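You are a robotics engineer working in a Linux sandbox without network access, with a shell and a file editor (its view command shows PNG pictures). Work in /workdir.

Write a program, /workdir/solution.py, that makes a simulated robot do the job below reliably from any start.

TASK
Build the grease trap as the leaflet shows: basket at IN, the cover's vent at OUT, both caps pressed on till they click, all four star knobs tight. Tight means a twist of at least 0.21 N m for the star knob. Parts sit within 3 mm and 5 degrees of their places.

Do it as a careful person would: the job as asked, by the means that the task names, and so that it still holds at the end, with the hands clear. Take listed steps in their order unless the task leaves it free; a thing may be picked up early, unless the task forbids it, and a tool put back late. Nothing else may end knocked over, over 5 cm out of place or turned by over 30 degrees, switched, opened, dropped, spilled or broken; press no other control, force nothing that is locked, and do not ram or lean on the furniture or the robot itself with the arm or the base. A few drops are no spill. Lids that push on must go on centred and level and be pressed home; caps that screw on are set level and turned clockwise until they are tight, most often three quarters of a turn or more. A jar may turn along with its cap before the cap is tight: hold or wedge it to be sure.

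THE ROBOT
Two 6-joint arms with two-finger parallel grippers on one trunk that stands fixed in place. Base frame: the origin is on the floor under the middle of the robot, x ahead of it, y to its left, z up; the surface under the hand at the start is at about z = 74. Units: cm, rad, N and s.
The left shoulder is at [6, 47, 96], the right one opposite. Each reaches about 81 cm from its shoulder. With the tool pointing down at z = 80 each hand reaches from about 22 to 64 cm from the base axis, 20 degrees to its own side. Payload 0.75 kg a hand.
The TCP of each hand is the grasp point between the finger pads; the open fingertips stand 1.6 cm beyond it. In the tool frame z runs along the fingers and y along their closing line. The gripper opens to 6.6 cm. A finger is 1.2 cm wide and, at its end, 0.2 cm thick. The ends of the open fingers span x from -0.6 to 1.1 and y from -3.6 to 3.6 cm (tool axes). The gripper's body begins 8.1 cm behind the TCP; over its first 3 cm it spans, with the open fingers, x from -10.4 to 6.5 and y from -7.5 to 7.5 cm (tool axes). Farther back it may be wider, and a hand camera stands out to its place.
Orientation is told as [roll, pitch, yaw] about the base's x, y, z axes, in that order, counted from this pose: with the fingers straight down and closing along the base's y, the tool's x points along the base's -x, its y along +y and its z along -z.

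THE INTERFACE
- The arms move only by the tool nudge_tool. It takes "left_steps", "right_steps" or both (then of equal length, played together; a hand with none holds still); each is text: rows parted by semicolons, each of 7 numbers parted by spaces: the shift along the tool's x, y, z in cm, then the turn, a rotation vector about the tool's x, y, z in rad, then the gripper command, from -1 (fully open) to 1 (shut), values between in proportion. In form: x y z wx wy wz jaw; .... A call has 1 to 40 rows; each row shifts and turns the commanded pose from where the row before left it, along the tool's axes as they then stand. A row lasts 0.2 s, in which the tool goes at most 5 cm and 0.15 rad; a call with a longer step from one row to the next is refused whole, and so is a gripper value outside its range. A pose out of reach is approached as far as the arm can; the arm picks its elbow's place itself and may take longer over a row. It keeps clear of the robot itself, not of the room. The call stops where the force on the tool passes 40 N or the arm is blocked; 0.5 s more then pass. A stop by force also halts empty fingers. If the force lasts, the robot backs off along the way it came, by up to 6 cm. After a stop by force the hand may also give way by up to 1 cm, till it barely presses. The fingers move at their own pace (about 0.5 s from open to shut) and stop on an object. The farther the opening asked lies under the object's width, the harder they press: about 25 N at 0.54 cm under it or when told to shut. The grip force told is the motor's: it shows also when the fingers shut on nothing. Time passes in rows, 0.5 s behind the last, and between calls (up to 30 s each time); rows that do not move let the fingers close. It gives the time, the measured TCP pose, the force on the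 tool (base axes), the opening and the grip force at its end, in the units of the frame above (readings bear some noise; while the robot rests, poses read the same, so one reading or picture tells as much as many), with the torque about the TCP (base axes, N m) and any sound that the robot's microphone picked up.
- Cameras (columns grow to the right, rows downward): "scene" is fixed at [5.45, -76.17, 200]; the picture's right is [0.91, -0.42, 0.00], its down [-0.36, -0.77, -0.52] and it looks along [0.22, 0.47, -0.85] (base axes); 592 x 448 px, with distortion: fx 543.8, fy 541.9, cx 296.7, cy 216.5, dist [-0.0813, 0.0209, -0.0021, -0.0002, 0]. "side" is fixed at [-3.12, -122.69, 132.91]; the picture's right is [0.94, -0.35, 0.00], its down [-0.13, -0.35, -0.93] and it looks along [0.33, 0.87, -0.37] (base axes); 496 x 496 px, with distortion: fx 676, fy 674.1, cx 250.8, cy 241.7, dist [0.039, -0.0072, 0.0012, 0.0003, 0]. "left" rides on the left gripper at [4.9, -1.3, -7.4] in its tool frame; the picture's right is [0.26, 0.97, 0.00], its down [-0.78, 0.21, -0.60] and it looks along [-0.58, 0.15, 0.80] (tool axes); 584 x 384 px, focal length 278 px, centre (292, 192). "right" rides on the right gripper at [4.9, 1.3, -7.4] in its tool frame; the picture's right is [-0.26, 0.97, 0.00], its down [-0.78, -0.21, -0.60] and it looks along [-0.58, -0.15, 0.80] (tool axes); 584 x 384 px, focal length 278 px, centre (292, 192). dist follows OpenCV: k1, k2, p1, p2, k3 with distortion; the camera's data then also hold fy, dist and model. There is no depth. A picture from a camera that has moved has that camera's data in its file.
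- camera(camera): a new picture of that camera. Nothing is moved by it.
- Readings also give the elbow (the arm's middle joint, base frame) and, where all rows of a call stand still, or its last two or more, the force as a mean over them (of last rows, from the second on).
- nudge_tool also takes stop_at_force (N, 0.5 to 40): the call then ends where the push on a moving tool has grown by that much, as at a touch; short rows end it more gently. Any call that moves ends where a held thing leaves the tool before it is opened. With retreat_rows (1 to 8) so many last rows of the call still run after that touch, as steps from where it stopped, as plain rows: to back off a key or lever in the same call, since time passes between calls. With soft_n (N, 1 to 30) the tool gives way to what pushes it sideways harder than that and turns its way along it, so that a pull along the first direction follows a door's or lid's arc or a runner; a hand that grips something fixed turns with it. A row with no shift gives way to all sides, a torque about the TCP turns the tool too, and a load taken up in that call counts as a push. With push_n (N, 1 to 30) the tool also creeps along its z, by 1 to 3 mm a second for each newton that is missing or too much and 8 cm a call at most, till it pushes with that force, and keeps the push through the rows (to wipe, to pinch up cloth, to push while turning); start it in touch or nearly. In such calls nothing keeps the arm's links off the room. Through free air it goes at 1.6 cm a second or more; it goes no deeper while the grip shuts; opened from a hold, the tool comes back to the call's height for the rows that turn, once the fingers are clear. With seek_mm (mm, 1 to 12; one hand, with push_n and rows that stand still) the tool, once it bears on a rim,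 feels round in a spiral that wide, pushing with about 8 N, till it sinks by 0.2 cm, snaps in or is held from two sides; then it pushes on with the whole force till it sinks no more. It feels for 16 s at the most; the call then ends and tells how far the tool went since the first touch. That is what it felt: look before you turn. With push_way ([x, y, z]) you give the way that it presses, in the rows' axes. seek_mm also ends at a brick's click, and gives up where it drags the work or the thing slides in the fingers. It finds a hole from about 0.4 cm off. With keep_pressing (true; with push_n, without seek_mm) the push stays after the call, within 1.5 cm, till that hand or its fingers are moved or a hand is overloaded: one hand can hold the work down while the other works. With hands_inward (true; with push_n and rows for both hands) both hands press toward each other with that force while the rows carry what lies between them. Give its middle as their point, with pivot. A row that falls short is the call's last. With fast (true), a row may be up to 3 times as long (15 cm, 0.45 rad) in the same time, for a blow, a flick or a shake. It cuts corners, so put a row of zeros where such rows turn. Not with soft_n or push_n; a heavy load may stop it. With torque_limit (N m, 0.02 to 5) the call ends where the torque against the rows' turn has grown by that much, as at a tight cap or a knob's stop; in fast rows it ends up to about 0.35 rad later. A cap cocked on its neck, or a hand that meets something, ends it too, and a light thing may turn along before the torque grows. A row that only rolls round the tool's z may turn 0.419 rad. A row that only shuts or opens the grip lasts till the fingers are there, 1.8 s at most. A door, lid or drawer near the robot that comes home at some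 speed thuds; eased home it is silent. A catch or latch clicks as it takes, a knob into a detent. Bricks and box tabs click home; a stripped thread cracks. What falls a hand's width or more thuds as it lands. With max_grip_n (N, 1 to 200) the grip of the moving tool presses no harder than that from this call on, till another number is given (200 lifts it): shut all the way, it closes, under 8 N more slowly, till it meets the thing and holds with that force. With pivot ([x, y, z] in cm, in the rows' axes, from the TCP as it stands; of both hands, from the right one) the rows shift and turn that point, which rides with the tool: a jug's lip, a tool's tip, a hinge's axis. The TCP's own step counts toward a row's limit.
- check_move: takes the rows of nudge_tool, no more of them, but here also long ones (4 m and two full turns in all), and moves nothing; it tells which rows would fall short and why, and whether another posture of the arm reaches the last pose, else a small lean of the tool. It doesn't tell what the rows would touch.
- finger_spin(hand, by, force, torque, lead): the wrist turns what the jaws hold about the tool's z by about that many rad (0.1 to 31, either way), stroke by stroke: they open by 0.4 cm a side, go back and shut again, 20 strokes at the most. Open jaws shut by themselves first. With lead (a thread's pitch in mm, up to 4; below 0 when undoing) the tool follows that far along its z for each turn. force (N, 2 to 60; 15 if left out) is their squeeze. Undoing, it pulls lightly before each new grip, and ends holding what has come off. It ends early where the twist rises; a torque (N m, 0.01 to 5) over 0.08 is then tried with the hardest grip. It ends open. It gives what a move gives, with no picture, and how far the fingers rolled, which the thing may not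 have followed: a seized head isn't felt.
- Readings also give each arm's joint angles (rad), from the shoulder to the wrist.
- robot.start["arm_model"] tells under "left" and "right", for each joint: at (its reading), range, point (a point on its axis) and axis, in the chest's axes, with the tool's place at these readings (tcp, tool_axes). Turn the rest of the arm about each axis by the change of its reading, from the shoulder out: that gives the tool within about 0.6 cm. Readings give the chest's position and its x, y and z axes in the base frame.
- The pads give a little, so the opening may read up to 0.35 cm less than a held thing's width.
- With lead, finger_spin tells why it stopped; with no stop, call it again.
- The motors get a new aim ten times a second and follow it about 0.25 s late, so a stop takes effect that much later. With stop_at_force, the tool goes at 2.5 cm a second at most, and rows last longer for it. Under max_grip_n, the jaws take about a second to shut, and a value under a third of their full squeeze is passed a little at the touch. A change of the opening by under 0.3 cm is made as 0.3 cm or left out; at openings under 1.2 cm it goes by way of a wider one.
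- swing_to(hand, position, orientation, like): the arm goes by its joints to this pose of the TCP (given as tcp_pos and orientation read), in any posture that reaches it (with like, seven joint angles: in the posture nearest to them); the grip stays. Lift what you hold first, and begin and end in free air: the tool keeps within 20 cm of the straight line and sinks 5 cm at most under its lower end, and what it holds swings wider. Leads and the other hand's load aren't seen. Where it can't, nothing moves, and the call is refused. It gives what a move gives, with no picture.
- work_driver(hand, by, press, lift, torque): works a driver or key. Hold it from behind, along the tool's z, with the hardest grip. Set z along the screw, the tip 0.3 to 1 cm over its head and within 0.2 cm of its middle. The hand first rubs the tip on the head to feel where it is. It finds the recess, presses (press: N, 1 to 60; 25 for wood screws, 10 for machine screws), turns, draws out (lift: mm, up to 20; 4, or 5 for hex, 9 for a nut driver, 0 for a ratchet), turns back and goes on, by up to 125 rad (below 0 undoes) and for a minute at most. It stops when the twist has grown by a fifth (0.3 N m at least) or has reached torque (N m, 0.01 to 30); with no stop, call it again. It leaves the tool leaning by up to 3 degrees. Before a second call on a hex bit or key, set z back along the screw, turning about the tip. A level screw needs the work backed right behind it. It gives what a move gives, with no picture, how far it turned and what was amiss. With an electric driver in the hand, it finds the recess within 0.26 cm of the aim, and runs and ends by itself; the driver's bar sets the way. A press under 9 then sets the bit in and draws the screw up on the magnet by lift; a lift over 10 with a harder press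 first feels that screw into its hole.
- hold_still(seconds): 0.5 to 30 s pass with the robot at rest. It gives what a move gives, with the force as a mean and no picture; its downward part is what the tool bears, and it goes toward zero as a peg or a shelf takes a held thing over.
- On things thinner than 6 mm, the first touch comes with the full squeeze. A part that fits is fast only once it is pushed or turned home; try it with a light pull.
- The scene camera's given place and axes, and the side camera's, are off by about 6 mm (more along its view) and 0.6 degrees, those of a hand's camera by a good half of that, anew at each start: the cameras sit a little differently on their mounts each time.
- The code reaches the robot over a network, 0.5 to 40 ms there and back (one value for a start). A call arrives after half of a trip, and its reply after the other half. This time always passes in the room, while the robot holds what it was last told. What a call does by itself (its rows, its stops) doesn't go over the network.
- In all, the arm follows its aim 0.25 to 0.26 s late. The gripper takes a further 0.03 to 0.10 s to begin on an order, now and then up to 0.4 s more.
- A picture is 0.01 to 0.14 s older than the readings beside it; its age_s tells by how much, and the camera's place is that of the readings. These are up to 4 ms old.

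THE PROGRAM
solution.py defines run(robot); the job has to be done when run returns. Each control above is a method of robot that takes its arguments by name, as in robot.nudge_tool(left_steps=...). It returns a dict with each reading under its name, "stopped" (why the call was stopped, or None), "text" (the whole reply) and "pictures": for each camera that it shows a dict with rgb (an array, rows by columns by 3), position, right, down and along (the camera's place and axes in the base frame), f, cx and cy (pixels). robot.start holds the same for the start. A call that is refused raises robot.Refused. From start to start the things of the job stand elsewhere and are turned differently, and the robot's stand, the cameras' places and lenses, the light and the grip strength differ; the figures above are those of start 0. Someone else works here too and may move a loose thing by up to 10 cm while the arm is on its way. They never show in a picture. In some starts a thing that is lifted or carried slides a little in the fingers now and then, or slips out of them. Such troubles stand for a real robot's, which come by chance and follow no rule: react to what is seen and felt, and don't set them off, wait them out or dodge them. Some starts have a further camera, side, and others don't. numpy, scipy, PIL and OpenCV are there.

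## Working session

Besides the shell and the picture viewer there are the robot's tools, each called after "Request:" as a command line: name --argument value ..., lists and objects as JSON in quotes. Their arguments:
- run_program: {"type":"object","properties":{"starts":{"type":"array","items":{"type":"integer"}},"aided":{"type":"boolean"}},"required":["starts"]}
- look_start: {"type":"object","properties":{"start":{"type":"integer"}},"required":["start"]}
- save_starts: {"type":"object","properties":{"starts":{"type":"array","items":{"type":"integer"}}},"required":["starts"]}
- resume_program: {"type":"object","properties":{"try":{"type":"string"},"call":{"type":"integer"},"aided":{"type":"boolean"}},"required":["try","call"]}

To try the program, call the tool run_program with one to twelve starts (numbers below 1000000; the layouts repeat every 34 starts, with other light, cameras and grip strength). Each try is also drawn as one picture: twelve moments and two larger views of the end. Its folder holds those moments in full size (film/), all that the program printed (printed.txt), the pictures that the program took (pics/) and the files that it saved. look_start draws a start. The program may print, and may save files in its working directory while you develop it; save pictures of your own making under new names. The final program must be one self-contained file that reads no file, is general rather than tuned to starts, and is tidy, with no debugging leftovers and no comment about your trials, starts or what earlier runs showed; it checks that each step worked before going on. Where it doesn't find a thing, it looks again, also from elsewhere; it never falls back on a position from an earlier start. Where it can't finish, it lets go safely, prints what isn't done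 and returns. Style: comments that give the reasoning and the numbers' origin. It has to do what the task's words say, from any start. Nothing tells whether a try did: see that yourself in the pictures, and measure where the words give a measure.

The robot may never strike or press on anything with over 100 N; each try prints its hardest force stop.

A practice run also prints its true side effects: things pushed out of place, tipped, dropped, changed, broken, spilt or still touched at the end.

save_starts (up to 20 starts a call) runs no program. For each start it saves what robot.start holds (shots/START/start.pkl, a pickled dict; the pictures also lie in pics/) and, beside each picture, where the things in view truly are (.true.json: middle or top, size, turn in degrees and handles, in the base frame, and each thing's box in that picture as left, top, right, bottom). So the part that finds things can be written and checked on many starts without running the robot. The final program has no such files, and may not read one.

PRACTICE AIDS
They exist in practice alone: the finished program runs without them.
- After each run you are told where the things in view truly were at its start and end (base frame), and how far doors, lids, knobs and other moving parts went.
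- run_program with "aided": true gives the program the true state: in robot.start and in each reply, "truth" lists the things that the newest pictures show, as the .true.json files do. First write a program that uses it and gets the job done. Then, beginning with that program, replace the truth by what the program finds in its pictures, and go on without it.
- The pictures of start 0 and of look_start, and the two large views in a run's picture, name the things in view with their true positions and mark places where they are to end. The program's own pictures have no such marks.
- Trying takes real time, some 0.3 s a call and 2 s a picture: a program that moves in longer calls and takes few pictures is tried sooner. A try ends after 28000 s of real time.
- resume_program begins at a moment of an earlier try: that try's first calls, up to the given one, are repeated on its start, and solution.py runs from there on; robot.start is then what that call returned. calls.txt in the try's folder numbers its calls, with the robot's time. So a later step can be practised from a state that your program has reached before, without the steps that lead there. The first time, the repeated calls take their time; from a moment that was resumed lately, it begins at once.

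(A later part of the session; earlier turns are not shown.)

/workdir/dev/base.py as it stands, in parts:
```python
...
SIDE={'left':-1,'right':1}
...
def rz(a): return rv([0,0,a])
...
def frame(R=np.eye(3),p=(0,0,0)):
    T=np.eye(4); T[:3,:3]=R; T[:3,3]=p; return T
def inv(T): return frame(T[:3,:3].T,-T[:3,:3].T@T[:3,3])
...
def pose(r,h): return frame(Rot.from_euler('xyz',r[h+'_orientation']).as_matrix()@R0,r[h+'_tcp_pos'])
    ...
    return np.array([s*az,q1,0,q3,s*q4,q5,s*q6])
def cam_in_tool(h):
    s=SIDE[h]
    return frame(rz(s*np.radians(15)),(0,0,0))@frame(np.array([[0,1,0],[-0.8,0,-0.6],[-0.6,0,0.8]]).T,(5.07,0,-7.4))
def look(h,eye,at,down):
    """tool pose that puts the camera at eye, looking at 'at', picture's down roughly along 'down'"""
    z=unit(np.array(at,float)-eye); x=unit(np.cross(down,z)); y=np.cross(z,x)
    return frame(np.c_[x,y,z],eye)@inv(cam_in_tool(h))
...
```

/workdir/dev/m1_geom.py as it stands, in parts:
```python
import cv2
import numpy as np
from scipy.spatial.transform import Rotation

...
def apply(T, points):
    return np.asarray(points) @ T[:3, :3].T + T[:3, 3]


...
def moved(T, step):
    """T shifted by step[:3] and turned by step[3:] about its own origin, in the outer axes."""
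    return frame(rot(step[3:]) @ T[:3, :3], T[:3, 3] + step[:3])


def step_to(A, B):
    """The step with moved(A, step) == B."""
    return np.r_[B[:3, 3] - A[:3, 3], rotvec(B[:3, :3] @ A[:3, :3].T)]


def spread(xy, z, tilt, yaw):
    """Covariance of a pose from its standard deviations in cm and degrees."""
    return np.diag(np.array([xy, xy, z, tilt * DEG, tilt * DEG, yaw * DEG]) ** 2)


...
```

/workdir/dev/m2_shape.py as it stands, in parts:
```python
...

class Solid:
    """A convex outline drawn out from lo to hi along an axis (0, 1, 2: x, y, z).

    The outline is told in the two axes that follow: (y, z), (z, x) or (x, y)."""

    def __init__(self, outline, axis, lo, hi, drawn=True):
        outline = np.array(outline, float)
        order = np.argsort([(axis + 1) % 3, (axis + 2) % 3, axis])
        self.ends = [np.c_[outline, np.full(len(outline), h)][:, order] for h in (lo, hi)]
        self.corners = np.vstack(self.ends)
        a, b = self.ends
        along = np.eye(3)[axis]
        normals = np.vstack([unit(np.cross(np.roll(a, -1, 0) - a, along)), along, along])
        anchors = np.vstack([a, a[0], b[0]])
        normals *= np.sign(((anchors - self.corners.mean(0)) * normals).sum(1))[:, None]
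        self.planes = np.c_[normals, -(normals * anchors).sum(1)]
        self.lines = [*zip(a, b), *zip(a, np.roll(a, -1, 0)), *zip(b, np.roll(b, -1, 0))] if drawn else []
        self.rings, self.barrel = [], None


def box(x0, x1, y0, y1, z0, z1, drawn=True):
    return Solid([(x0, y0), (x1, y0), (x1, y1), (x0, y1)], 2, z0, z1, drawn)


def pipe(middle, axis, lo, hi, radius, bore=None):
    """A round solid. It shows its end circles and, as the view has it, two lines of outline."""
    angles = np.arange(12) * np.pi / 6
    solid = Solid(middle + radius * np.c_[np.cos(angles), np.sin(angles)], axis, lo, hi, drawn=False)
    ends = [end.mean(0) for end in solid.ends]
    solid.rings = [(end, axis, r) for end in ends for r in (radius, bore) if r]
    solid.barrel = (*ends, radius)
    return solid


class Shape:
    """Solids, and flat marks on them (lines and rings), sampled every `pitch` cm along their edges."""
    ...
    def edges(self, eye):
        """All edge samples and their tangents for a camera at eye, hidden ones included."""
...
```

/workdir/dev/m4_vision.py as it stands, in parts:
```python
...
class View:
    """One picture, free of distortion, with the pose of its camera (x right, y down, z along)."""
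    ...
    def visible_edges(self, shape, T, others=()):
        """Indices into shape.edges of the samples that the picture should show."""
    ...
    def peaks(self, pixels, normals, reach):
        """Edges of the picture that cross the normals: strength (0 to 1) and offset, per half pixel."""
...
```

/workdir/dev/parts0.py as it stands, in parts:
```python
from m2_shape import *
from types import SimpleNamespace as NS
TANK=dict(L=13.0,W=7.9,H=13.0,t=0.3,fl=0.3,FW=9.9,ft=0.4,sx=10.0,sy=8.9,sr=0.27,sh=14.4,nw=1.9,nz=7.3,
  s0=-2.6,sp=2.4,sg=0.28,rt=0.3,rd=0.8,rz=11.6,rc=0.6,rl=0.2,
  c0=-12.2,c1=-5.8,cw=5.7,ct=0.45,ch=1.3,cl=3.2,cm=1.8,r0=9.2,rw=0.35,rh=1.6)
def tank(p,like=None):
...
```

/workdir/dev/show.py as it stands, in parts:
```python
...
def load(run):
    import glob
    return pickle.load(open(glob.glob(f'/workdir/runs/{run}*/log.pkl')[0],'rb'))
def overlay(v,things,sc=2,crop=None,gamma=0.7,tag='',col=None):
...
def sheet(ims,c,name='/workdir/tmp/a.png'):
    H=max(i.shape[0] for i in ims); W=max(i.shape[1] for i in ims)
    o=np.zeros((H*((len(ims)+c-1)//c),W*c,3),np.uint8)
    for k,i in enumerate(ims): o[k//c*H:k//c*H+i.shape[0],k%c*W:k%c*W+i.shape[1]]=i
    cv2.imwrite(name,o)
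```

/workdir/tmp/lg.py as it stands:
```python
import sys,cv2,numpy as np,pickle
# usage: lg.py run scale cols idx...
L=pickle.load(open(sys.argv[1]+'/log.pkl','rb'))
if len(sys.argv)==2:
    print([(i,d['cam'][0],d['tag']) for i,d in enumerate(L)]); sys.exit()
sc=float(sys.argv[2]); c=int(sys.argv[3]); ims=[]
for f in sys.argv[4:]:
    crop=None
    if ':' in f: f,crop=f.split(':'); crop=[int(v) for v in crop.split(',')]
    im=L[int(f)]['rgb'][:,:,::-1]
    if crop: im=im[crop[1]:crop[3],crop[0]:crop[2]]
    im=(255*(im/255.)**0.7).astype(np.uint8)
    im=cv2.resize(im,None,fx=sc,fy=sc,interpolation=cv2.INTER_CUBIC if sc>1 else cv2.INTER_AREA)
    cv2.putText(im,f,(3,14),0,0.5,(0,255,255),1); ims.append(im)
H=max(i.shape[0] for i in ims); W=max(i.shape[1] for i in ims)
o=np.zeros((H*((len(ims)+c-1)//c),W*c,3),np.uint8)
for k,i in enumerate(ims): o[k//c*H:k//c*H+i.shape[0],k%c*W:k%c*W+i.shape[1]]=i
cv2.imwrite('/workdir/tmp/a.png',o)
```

View /workdir/tmp/a.png

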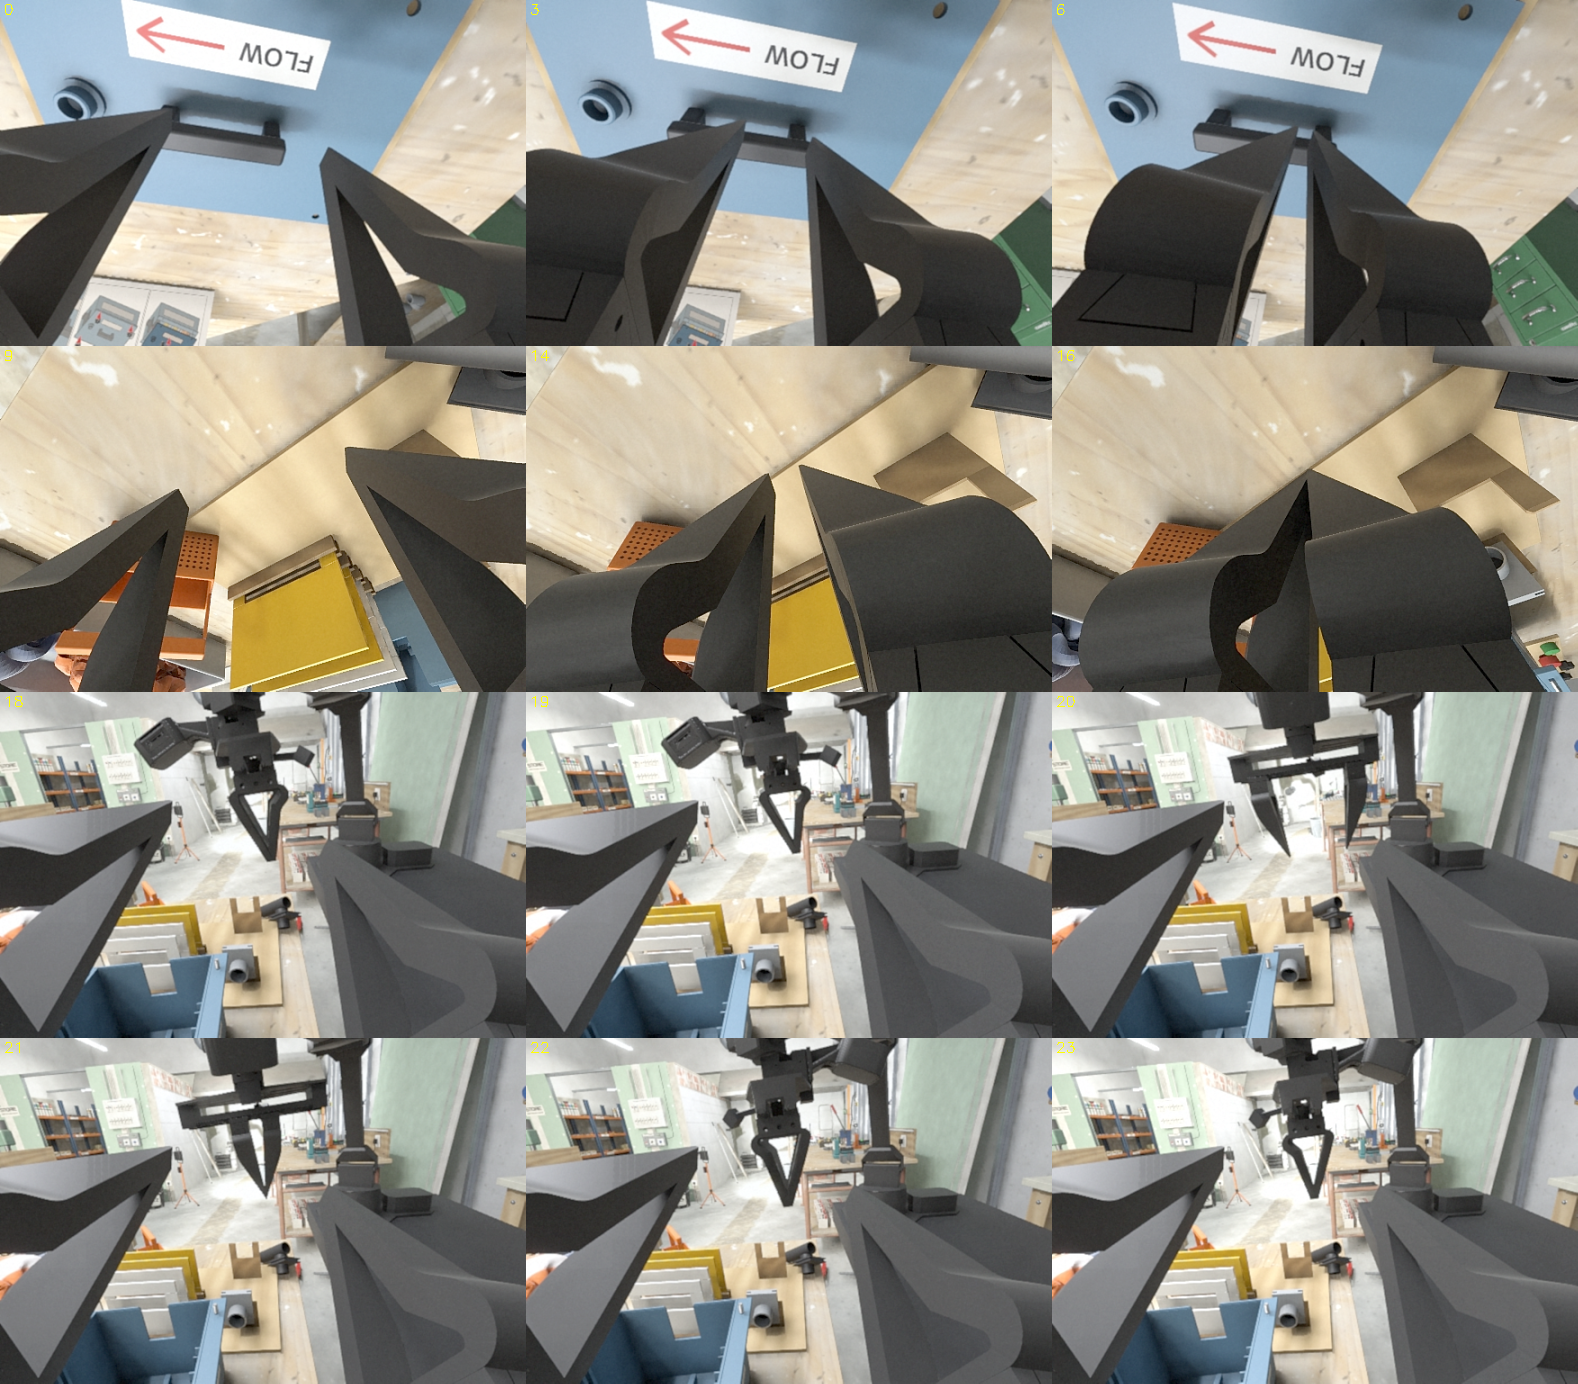

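```bash
cd /workdir; python3 tmp/lg.py runs/008_start16 3 3 19:140,0,360,200 20:180,0,380,200 21:180,0,380,200;  cp tmp/a.png tmp/b.png; python3 tmp/lg.py runs/008_start16 1.5 2 40:0,0,584,330 41:0,0,584,330 30:0,0,584,330 31:0,0,584,330; python3 - <<'E'
import sys; sys.path.insert(0,'/workdir/dev')
from show import *
import base
L=load('008')
print([(d['r'][d['cam']+'_opening']) for d in L[:18]])
np.set_printoptions(precision=3)
for i in(0,7,9,16,30,45):
    d=L[i]; v=View(d); print(step_to(base.cam_in_tool(d['cam']),inv(base.pose(d['r'],d['cam']))@v.pose))
E
```

```text
[6.59, 5.0, 3.7, 2.81, 2.0, 1.19, 0.59, 0.0, 6.56, 6.59, 5.0, 3.7, 2.81, 2.0, 1.19, 0.59, 0.0, 6.59]
[-0.046  0.063  0.011 -0.     0.005  0.002]
[-0.032  0.04   0.009 -0.     0.003  0.002]
[-0.09  -0.027 -0.125 -0.002  0.003 -0.004]
[-0.099 -0.066 -0.144 -0.002  0.002 -0.004]
[ 0.1   -0.019 -0.046  0.     0.005 -0.002]
[-0.029 -0.002 -0.01   0.002  0.005  0.002]
```

View /workdir/tmp/b.png

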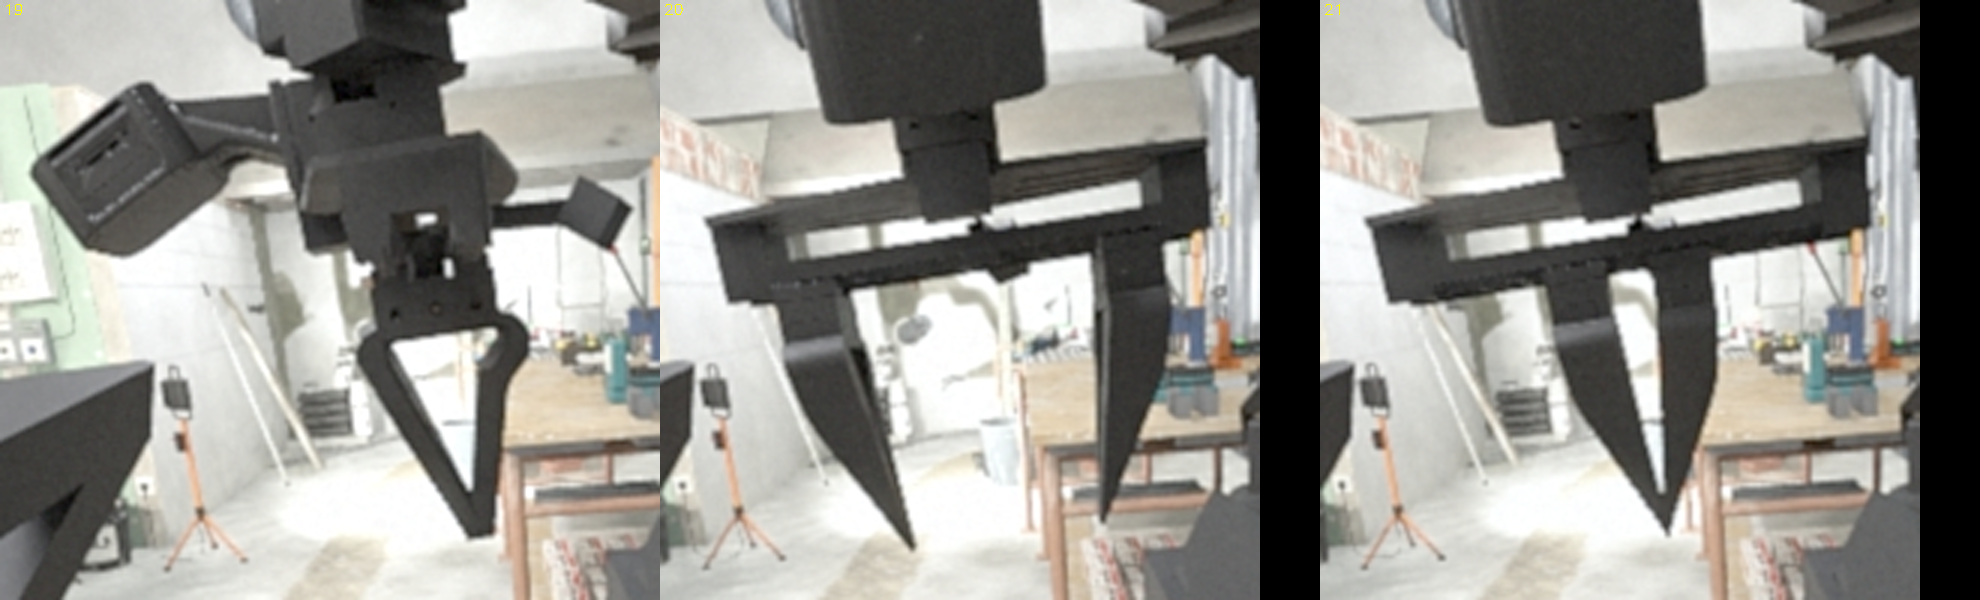

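View /workdir/tmp/a.png

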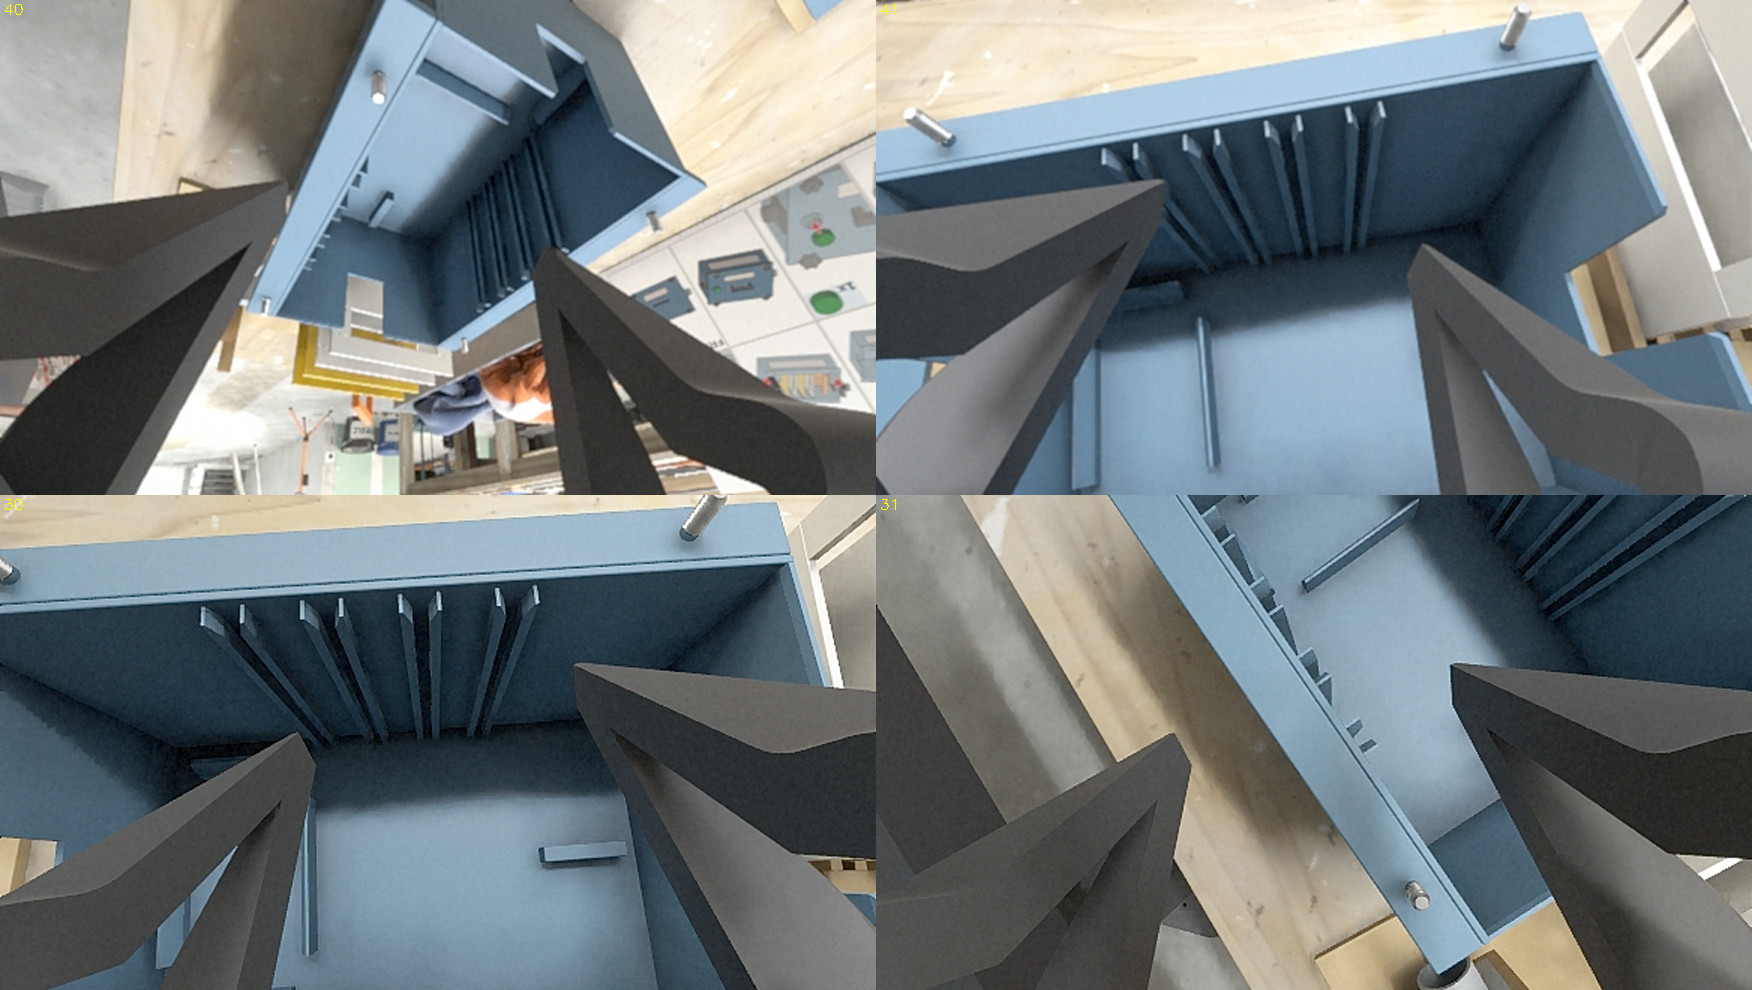

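```bash
cd /workdir/dev; python3 - <<'E'
s=open('m2_shape.py').read()
old=s[s.index('class Solid:'):s.index('def box(')]
new='''class Solid:
    """The convex body between two outlines whose corners answer each other."""

    def __init__(self, a, b, drawn=True):
        a, b = self.ends = np.array(a, float), np.array(b, float)
        self.corners = np.vstack([a, b])
        planes = ConvexHull(self.corners).equations
        self.planes = planes[np.unique(planes.round(5) + 0.0, axis=0, return_index=True)[1]]
        self.lines = [*zip(a, b), *zip(a, np.roll(a, -1, 0)), *zip(b, np.roll(b, -1, 0))] if drawn else []
        self.rings, self.barrel = [], None


def prism(outline, axis, lo, hi, drawn=True):
    """An outline drawn out along x, y or z (0, 1, 2) and told in the other axes: (y, z), (z, x) or (x, y)."""
    order = np.argsort([(axis + 1) % 3, (axis + 2) % 3, axis])
    return Solid(*(np.c_[outline, np.full(len(outline), h)][:, order] for h in (lo, hi)), drawn)


'''
s=s.replace(old,new).replace('return Solid([(x0, y0)','return prism([(x0, y0)').replace('solid = Solid(middle','solid = prism(middle')
open('m2_shape.py','w').write(s)
s=open('m1_geom.py').read().replace('from scipy.spatial.transform','from scipy.spatial import ConvexHull\nfrom scipy.spatial.transform')
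s=s.replace('import cv2\n','from types import SimpleNamespace\n\nimport cv2\n')
open('m1_geom.py','w').write(s)
s=open('parts0.py').read().replace('Solid([','prism([');open('parts0.py','w').write(s)
E
cat >> m4_vision.py <<'E'


def edge_samples(shape, T, views, others, most):
    """The visible edge samples in each view, and how far a step of the pose moves them across, in pixels."""
    samples = []
    for view in views:
        _, points, tangents = view.visible_edges(shape, T, others)
        if len(points) > most:
            keep = np.linspace(0, len(points) - 1, most).astype(int)
            points, tangents = points[keep], tangents[keep]
        if len(points):
            pixels, normals, slopes = view.normals(points, tangents)
            samples.append((view, pixels, normals, np.c_[slopes, np.cross(points - T[:3, 3], slopes)]))
    return samples


def search(shape, T, cov, views, others, starts, keep):
    """The best few poses within the spread cov about T.

    For steps this small every edge sample just slides along its normal, so the picture is read once, along
    these normals, and many starting poses climb at the same time on ever less blurred copies of it."""
    samples = edge_samples(shape, T, views, others, 350)
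    if not samples:
        return []
    J = np.vstack([s[3] for s in samples]).astype(np.float32)
    reach = int(np.clip(2.7 * np.percentile(np.sqrt(((J @ cov) * J).sum(1)), 85) + 3, 5, 60))
    strength = np.vstack([view.peaks(pixels, normals, reach)[0] for view, pixels, normals, _ in samples])
    offsets = (np.arange(strength.shape[1], dtype=np.float32) - 2 * reach) / 2
    rows = np.arange(len(J)) * strength.shape[1]
    JJ = (J[:, :, None] * J[:, None]).reshape(-1, 36)
    prior = np.linalg.inv(cov)
    steps = np.random.default_rng(0).standard_normal((starts, 6)) @ np.linalg.cholesky(cov).T
    steps[0] = 0
    for blur in np.geomspace(max(reach / 7, 1.3), 0.9, 4):
        kernel = np.exp(-0.5 * (np.arange(-int(6 * blur), int(6 * blur) + 1) / (2 * blur)) ** 2)[None]
        mass, pull = (cv2.filter2D(a, -1, kernel, borderType=cv2.BORDER_CONSTANT).ravel()
                      for a in (strength, strength * offsets))
        for _ in range(5):
            slide = steps.astype(np.float32) @ J.T
            at = rows + np.clip(np.rint(2 * slide + 2 * reach), 0, 4 * reach).astype(int)
            near = np.maximum(mass[at], 0) * (np.abs(slide) < reach)
            weight = near / (near + 0.3) / (near + 0.3) / (6 * blur ** 2)
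            A = (weight * near @ JJ).reshape(-1, 6, 6) + prior
            steps = np.linalg.solve(A, (weight * pull[at] @ J)[..., None])[..., 0]
    score = np.minimum(near, 1).sum(1) - 2 * ((steps @ prior) * steps).sum(1)
    best = []
    for k in np.argsort(-score):
        if all(np.percentile(np.abs(slide[k] - slide[j]), 85) > 2 for j in best):
            best.append(k)
            if len(best) == keep:
                break
    return [moved(T, steps[k]) for k in best]


def refine(shape, T, mean, cov, views, others):
    """Pull the shape's edges onto the nearest ones in the pictures, to a fraction of a pixel."""
    prior = np.linalg.inv(cov)
    for blurs in ((2.0, 1.6, 1.3, 1.0), (1.2, 0.9, 0.7, 0.7, 0.7)):
        samples = edge_samples(shape, T, views, others, 700)
        if not samples:
            return None
        J = np.vstack([s[3] for s in samples])
        strength, offsets = (np.vstack(a) for a in zip(*(v.peaks(p, n, 5) for v, p, n, _ in samples)))
        step, home = np.zeros(6), step_to(T, mean)
        for blur in blurs:
            near = strength * np.exp(-0.5 * ((offsets - (J @ step)[:, None]) / blur) ** 2)
            mass = near.sum(1)
            # Samples of one edge err together, so each counts as if it were off by 1.2 pixels.
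            weight = 1 / (mass + 0.2) / 1.2 ** 2
            info = (J * (weight * mass)[:, None]).T @ J
            step = np.linalg.solve(info + prior, J.T @ (weight * (near * offsets).sum(1)) + prior @ home)
        T = moved(T, step)
    off = step_to(mean, T)
    share = np.minimum(mass, 1).mean()
    return SimpleNamespace(pose=T, info=info, cov=np.linalg.inv(info + prior), share=share, count=len(J),
                           score=len(J) * (share - 0.25) - off @ prior @ off)


def fit(shape, T, cov, views, others=(), starts=48, keep=3):
    """The pose of a shape that is expected at T with the spread cov. `share` of its edges were found."""
    best = None
    for rough in search(shape, T, cov, views, others, starts, keep) if starts else [T]:
        found = refine(shape, rough, T, cov, views, others)
        if found and (best is None or found.score > best.score):
            best = found
    return best
E
cat > parfit.py <<'E'
from show import *
def parfit(build,p,free,obs,iters=6,blurs=(3,2,1.5,1,.8,.7,.7),pcov=spread(1,1,3,3),psig=0.5,verbose=True):
    """obs: list of dict(view=, T=, others=[], pre=(fn for p->extra), group=). Fits params + a pose per observation."""
    p=dict(p); p0=dict(p)
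    for blur in blurs:
        cache={}
        def shapes(key):
            if key not in cache:
                kw={} if key is None else dict(arg=key)
                sh=build(p,**kw); cache[key]=(sh,[build({**p,k:p[k]+1e-3},like=sh,**kw) for k in free])
            return cache[key]
        groups=sorted({o.get('g',i) for i,o in enumerate(obs)},key=str); n=len(free); N=n+6*len(groups)
        rows=[]
        for i,o in enumerate(obs):
            sh,ds=shapes(o.get('arg')); v=o['view']; T=o['T']
            idx,P,t=v.visible_edges(sh,T,o.get('others',()))
            if not len(idx): continue
            px,nr,sl=v.normals(P,t); eye=apply(inv(T),v.pose[:3,3])
            J=np.zeros((len(P),N))
            for k,d in enumerate(ds):
                E=d.edges(eye)[0]
                if len(E)==len(sh.edges(eye)[0]): J[:,k]=((apply(T,E[idx])-P)*sl).sum(1)/1e-3
            g=n+6*groups.index(o.get('g',i)); J[:,g:g+6]=np.c_[sl,np.cross(P-T[:3,3],sl)]
            rows.append((J,*v.peaks(px,nr,int(3*blur)+2),i))
        J=np.vstack([r[0] for r in rows]); S=np.vstack([r[1] for r in rows]); O=np.vstack([r[2] for r in rows])
        Pm=np.zeros((N,N)); Pm[:n,:n]=np.eye(n)/psig**2; home=np.zeros(N); home[:n]=[p0[k]-p[k] for k in free]
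        for i,o in enumerate(obs):
            g=n+6*groups.index(o.get('g',i)); Pm[g:g+6,g:g+6]=np.linalg.inv(o.get('cov',pcov))
            if 'T0' in o: home[g:g+6]=step_to(o['T'],o['T0'])
        x=np.zeros(N)
        for _ in range(iters):
            near=S*np.exp(-.5*((O-(J@x)[:,None])/blur)**2); m=near.sum(1); w=1/(m+.2)/max(blur,1)**2
            A=(J*(w*m)[:,None]).T@J+Pm; x=np.linalg.solve(A,J.T@(w*(near*O).sum(1))+Pm@home)
        for k,key in enumerate(free): p[key]+=x[k]
        for i,o in enumerate(obs):
            g=n+6*groups.index(o.get('g',i)); o['T']=moved(o['T'],x[g:g+6])
    sd=np.sqrt(np.diag(np.linalg.inv(A)))
    k=0
    for r in rows: obs[r[3]]['share']=np.minimum(m[k:k+len(r[0])],1).mean(); k+=len(r[0])
    if verbose:
        print('share %.3f'%np.minimum(m,1).mean(),np.array([o.get('share',0) for o in obs][:40])); print(', '.join('%s=%.3f(%d)'%(k,p[k],sd[i]*1000) for i,k in enumerate(free)))
    return p
E
cat >> parts0.py <<'E'
FING=dict(zt=1.6,xb=0.42,xa=-0.42,yi=0.0,yo=0.08,z2=-3.0,xb2=2.1,xa2=-2.1,yi2=0.42,yo2=2.1, bx=1.95,bz=-5.0,br=0.85,by=0.6,bY=2.6)
def fingers(p,like=None,arg=6.6):
    p=NS(**p); S=[]; lines=[]
    for s in(-1,1):
        o=arg/2
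        a=[(p.xb,s*(o+p.yi),p.zt),(p.xb,s*(o+p.yo),p.zt),(p.xa,s*(o+p.yo),p.zt),(p.xa,s*(o+p.yi),p.zt)]
        b=[(p.xb2,s*(o+p.yi2),p.z2),(p.xb2,s*(o+p.yo2),p.z2),(p.xa2,s*(o+p.yo2),p.z2),(p.xa2,s*(o+p.yi2),p.z2)]
        S.append(Solid(a,b,False)); lines+=list(zip(a,b))+[(a[0],a[3])]
        c=[(2.7,s*(o+.6),-5),(2.7,s*(o+2.55),-5),(-2.8,s*(o+2.55),-5),(-2.8,s*(o+.6),-5)]
        S.append(Solid(b,c,False))
    return Shape(S,0.15,lines,like=like)
E
cat > /workdir/tmp/t2.py <<'E'
import sys; sys.path.insert(0,'/workdir/dev')
from parfit import *; from parts0 import *; import base
L=load('008')
np.set_printoptions(precision=4)
for h in('left','right'):
    d=np.array([step_to(base.cam_in_tool(h),inv(base.pose(d['r'],h))@View(d).pose) for d in L if d['cam']==h]); print(d.mean(0),d.std(0))
np.set_printoptions(precision=2)
obs=[]
for i in list(range(0,8))+list(range(9,17)):
    d=L[i]; h=d['cam']; v=View(d,base.cam_in_tool(h)); obs.append(dict(view=v,T=np.eye(4),arg=d['r'][h+'_opening'],g=h,T0=np.eye(4),cov=spread(.3,.3,.4,.4)))
for g in('left','right'):
    o=[o for o in obs if o['g']==g][0]; f=fit(fingers(FING),np.eye(4),spread(.3,.3,.4,.4),[o['view']]); print(f.share,step_to(np.eye(4),f.pose))
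    for o in obs:
        if o['g']==g: o['T']=f.pose
p=parfit(fingers,FING,['xa','yo','xb2','xa2','yi2','yo2','yi'],obs,blurs=(6,5,4,3,2,1.5,1,1))
print(step_to(np.eye(4),obs[0]['T']),step_to(np.eye(4),obs[-1]['T']))
sheet([overlay(obs[i]['view'],[(fingers(p,arg=obs[i]['arg']),obs[i]['T'])],1.3,crop=(0,80,584,384),tag=i) for i in(0,5,8,14)],2)
E
python3 /workdir/tmp/t2.py
```

```text
[-0.0304  0.0363 -0.0044  0.0012  0.0038  0.0023] [0.0283 0.0275 0.0182 0.0013 0.0013 0.0007]
[-0.0561 -0.0298 -0.0945 -0.0016  0.0035 -0.0035] [0.0933 0.0474 0.0403 0.0011 0.0015 0.0009]
0.4417989081181975 [-0.25 -0.39  0.46 -0.    0.01  0.01]
0.38027795542247256 [ 0.3   0.   -0.23  0.   -0.01 -0.  ]
share 0.517 [0.58 0.4  0.48 0.68 0.48 0.42 0.41 0.36 0.6  0.47 0.47 0.53 0.58 0.73 0.54 0.53]
xa=-0.635(10), yo=-0.027(4), xb2=1.095(20), xa2=-7.020(58), yi2=2.042(16), yo2=2.043(16), yi=-0.024(3)
[-0.   -0.46  0.23 -0.01 -0.05 -0.  ] [ 0.59  0.03 -0.21  0.01 -0.05  0.01]
```

View /workdir/tmp/a.png

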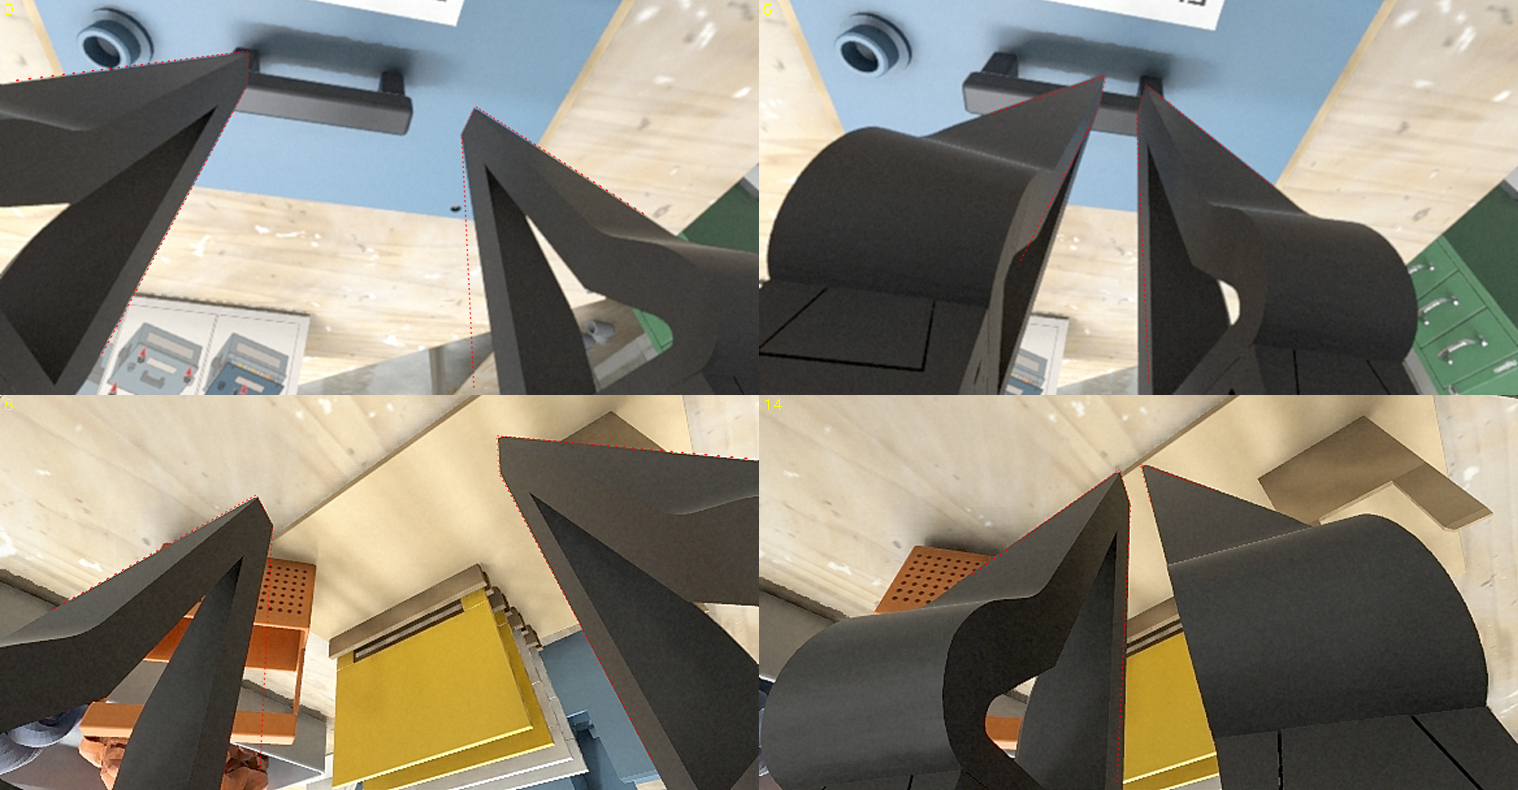

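```bash
cd /workdir; python3 - <<'E'
s=open('dev/base.py').read()
old=s[s.index('def cam_in_tool'):s.index('def look(')]
s=s.replace(old,'''def cam_in_tool(h):
    s=SIDE[h]; a=np.radians(36.62)
    return frame(rz(s*np.radians(14.85)),(0,0,0))@frame(np.array([[0,1,0],[-np.cos(a),0,-np.sin(a)],[-np.sin(a),0,np.cos(a)]]).T,(5.03,0,-7.41))
''')
open('dev/base.py','w').write(s)
E
cat > /workdir/tmp/t2.py <<'E'
import sys; sys.path.insert(0,'/workdir/dev')
from parfit import *; from parts0 import *; import base
L=load('008')
obs=[]; C=spread(.3,.3,.35,.35)
def ob(d,h,o,g):
    M=base.cam_in_tool(h); return dict(view=View(d,M),T=np.eye(4),arg=o,g=g,T0=np.eye(4),cov=spread(.25,.25,.35,.35))
for i in list(range(0,8))+list(range(9,17)):
    d=L[i]; h=d['cam']; obs.append(ob(d,h,d['r'][h+'_opening'],h))
for k in range(0,14):
    st=pickle.load(open(f'/workdir/shots/{k}/start.pkl','rb'))
    for h in('left','right'): obs.append(ob(st['pictures'][h],h,6.6,h+str(k)))
def score(p):
    t=0
    for g in('left','right'):
        oo=[o for o in obs if o['g']==g]; f=fit(fingers(p),np.eye(4),C,[oo[0]['view']],starts=20,keep=1); t+=f.share
        for o in (oo[3],oo[5]): t+=refine(fingers(p,arg=o['arg']),f.pose,f.pose,spread(.03,.03,.1,.1),[o['view']],()).share
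    return t
rng=np.random.default_rng(1); best=(0,None)
p=dict(FING,xb=.7,xa=-.2,xb2=1.8,xa2=-2.3,yo=0.02,yi2=.4,yo2=1.9)
for it in range(260):
    q=dict(best[1] or p); sc=.35 if it<120 else .12
    for k in('xb','xa','xb2','xa2','yi2','yo2'): q[k]+=rng.normal()*sc*(1 if k[-1]=='2' else .4)*(rng.random()<.6)
    s=score(q)
    if s>best[0]: best=(s,q)
print(best); p=best[1]
for g in sorted({o['g'] for o in obs}):
    o=[o for o in obs if o['g']==g][0]; f=fit(fingers(p),np.eye(4),C,[o['view']])
    for o in obs:
        if o['g']==g: o['T']=f.pose
for _ in range(2): p=parfit(fingers,p,['xa','xb','zt','yo','xb2','xa2','yi2','yo2','yi'],obs,blurs=(3,2,1.5,1,1))
S=np.array([step_to(np.eye(4),o['T']) for o in obs[15:]]); S[:,3:]/=DEG; print(S.mean(0),S.std(0))
sheet([overlay(obs[i]['view'],[(fingers(p,arg=obs[i]['arg']),obs[i]['T'])],1.1,crop=(0,80,584,384),tag=i) for i in(0,5,8,14)],2)
E
python3 /workdir/tmp/t2.py
```

```text
/workdir/dev/m4_vision.py:98: RuntimeWarning: divide by zero encountered in divide
  clear = np.sqrt(np.maximum(across - 4 * lengthwise, 0)) / cv2.remap(self.light, at, None, cv2.INTER_LINEAR)
/workdir/dev/m4_vision.py:98: RuntimeWarning: invalid value encountered in divide
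  clear = np.sqrt(np.maximum(across - 4 * lengthwise, 0)) / cv2.remap(self.light, at, None, cv2.INTER_LINEAR)
/workdir/dev/m4_vision.py:99: RuntimeWarning: invalid value encountered in multiply
  clear = (clear * self.shows(at, 1))[:, 1:-1]
/workdir/dev/m4_vision.py:142: RuntimeWarning: invalid value encountered in cast
  at = rows + np.clip(np.rint(2 * slide + 2 * reach), 0, 4 * reach).astype(int)
Traceback (most recent call last):
  File "/workdir/tmp/t2.py", line 23, in <module>
    s=score(q)
  File "/workdir/tmp/t2.py", line 15, in score
    oo=[o for o in obs if o['g']==g]; f=fit(fingers(p),np.eye(4),C,[oo[0]['view']],starts=20,keep=1); t+=f.share
                                        ~~~^^^^^^^^^^^^^^^^^^^^^^^^^^^^^^^^^^^^^^^^^^^^^^^^^^^^^^^^^
  File "/workdir/dev/m4_vision.py", line 184, in fit
    for rough in search(shape, T, cov, views, others, starts, keep) if starts else [T]:
                 ~~~~~~^^^^^^^^^^^^^^^^^^^^^^^^^^^^^^^^^^^^^^^^^^^^
  File "/workdir/dev/m4_vision.py", line 143, in search
    near = np.maximum(mass[at], 0) * (np.abs(slide) < reach)
                      ~~~~^^^^
IndexError: index -9223372036854775808 is out of bounds for axis 0 with size 32184
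```

View /workdir/tmp/a.png

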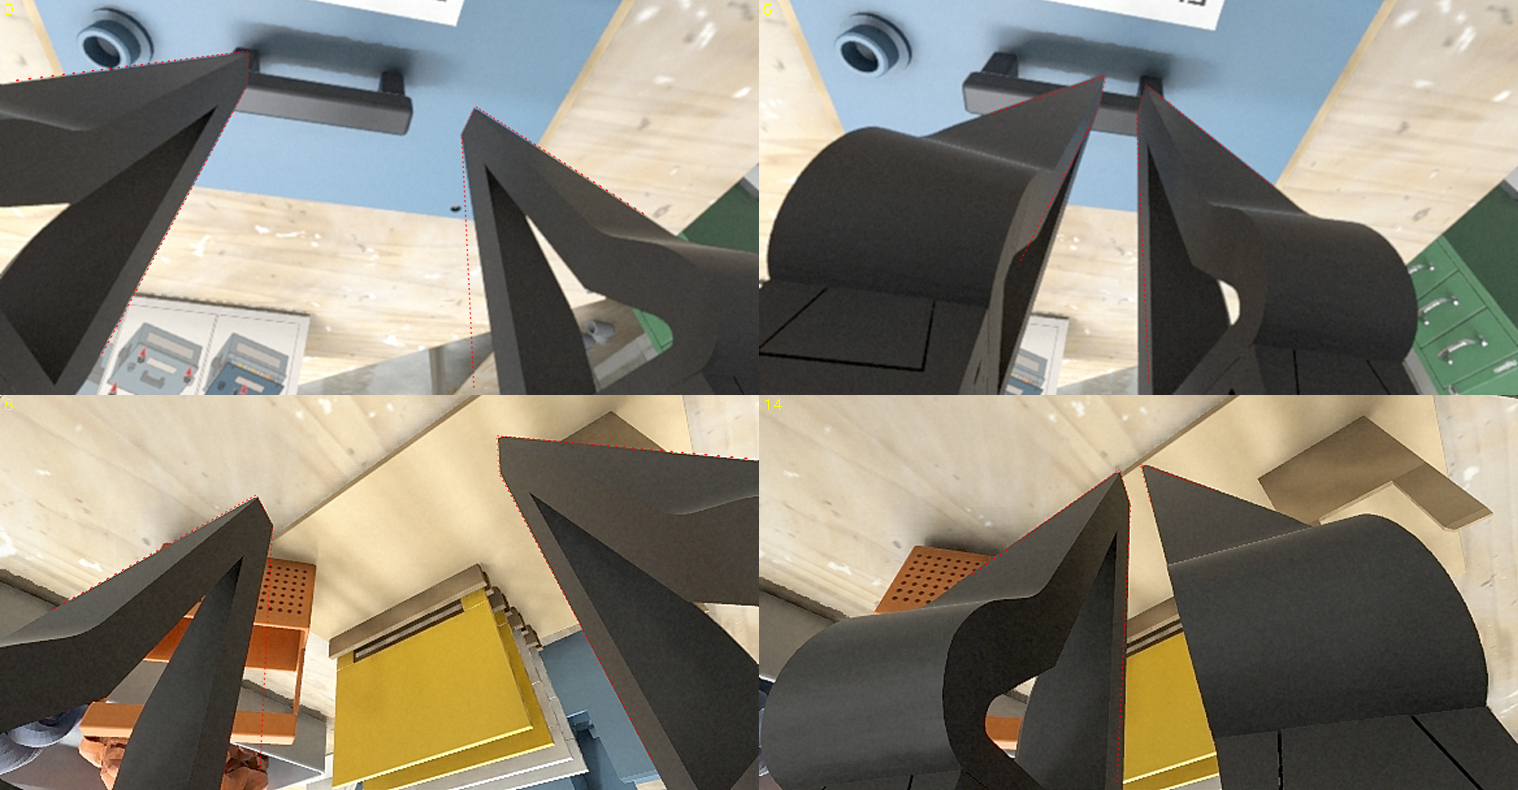

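```bash
cd /workdir; python3 - <<'E'
s=open('dev/m4_vision.py').read()
s=s.replace("""        clear = np.sqrt(np.maximum(across - 4 * lengthwise, 0)) / cv2.remap(self.light, at, None, cv2.INTER_LINEAR)
""","""        light = cv2.remap(self.light, at, None, cv2.INTER_LINEAR, borderMode=cv2.BORDER_REPLICATE)
        clear = np.sqrt(np.maximum(across - 4 * lengthwise, 0)) / light
""")
open('dev/m4_vision.py','w').write(s)
E
time python3 /workdir/tmp/t2.py
```

```text
(np.float64(4.170500450646715), {'zt': 1.6, 'xb': 0.5029151695922132, 'xa': -0.5069907758238792, 'yi': 0.0, 'yo': 0.02, 'z2': -3.0, 'xb2': 1.2080424401977612, 'xa2': -2.294459331714498, 'yi2': 0.4553274237690409, 'yo2': 2.2915337082624663, 'bx': 1.95, 'bz': -5.0, 'br': 0.85, 'by': 0.6, 'bY': 2.6})
share 0.737 [0.76 0.74 0.69 0.66 0.69 0.72 0.71 0.1  0.78 0.81 0.87 0.9  0.91 0.9  0.91 0.26 0.74 0.79 0.68 0.8  0.68 0.69 0.69 0.81 0.61 0.68 0.72 0.74 0.79 0.77 0.73
 0.84 0.72 0.85 0.79 0.76 0.84 0.7  0.7  0.8 ]
xa=-0.051(45), xb=0.963(45), zt=1.592(46), yo=0.112(7), xb2=1.833(45), xa2=-1.713(48), yi2=0.457(5), yo2=2.239(22), yi=-0.001(2)
share 0.737 [0.76 0.74 0.69 0.66 0.69 0.72 0.71 0.1  0.78 0.81 0.88 0.9  0.91 0.9  0.91 0.26 0.74 0.79 0.68 0.8  0.68 0.69 0.69 0.81 0.61 0.68 0.72 0.74 0.79 0.77 0.73
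 0.84 0.72 0.85 0.79 0.76 0.84 0.69 0.7  0.8 ]
xa=-0.034(45), xb=0.980(45), zt=1.591(46), yo=0.112(7), xb2=1.850(45), xa2=-1.695(48), yi2=0.457(5), yo2=2.238(22), yi=-0.001(2)
[ 0.03  0.05 -0.01  0.02 -0.05 -0.03] [0.29 0.18 0.33 0.25 0.15 0.19]
real	0m20.402s
user	0m21.006s
sys	0m0.757s
```

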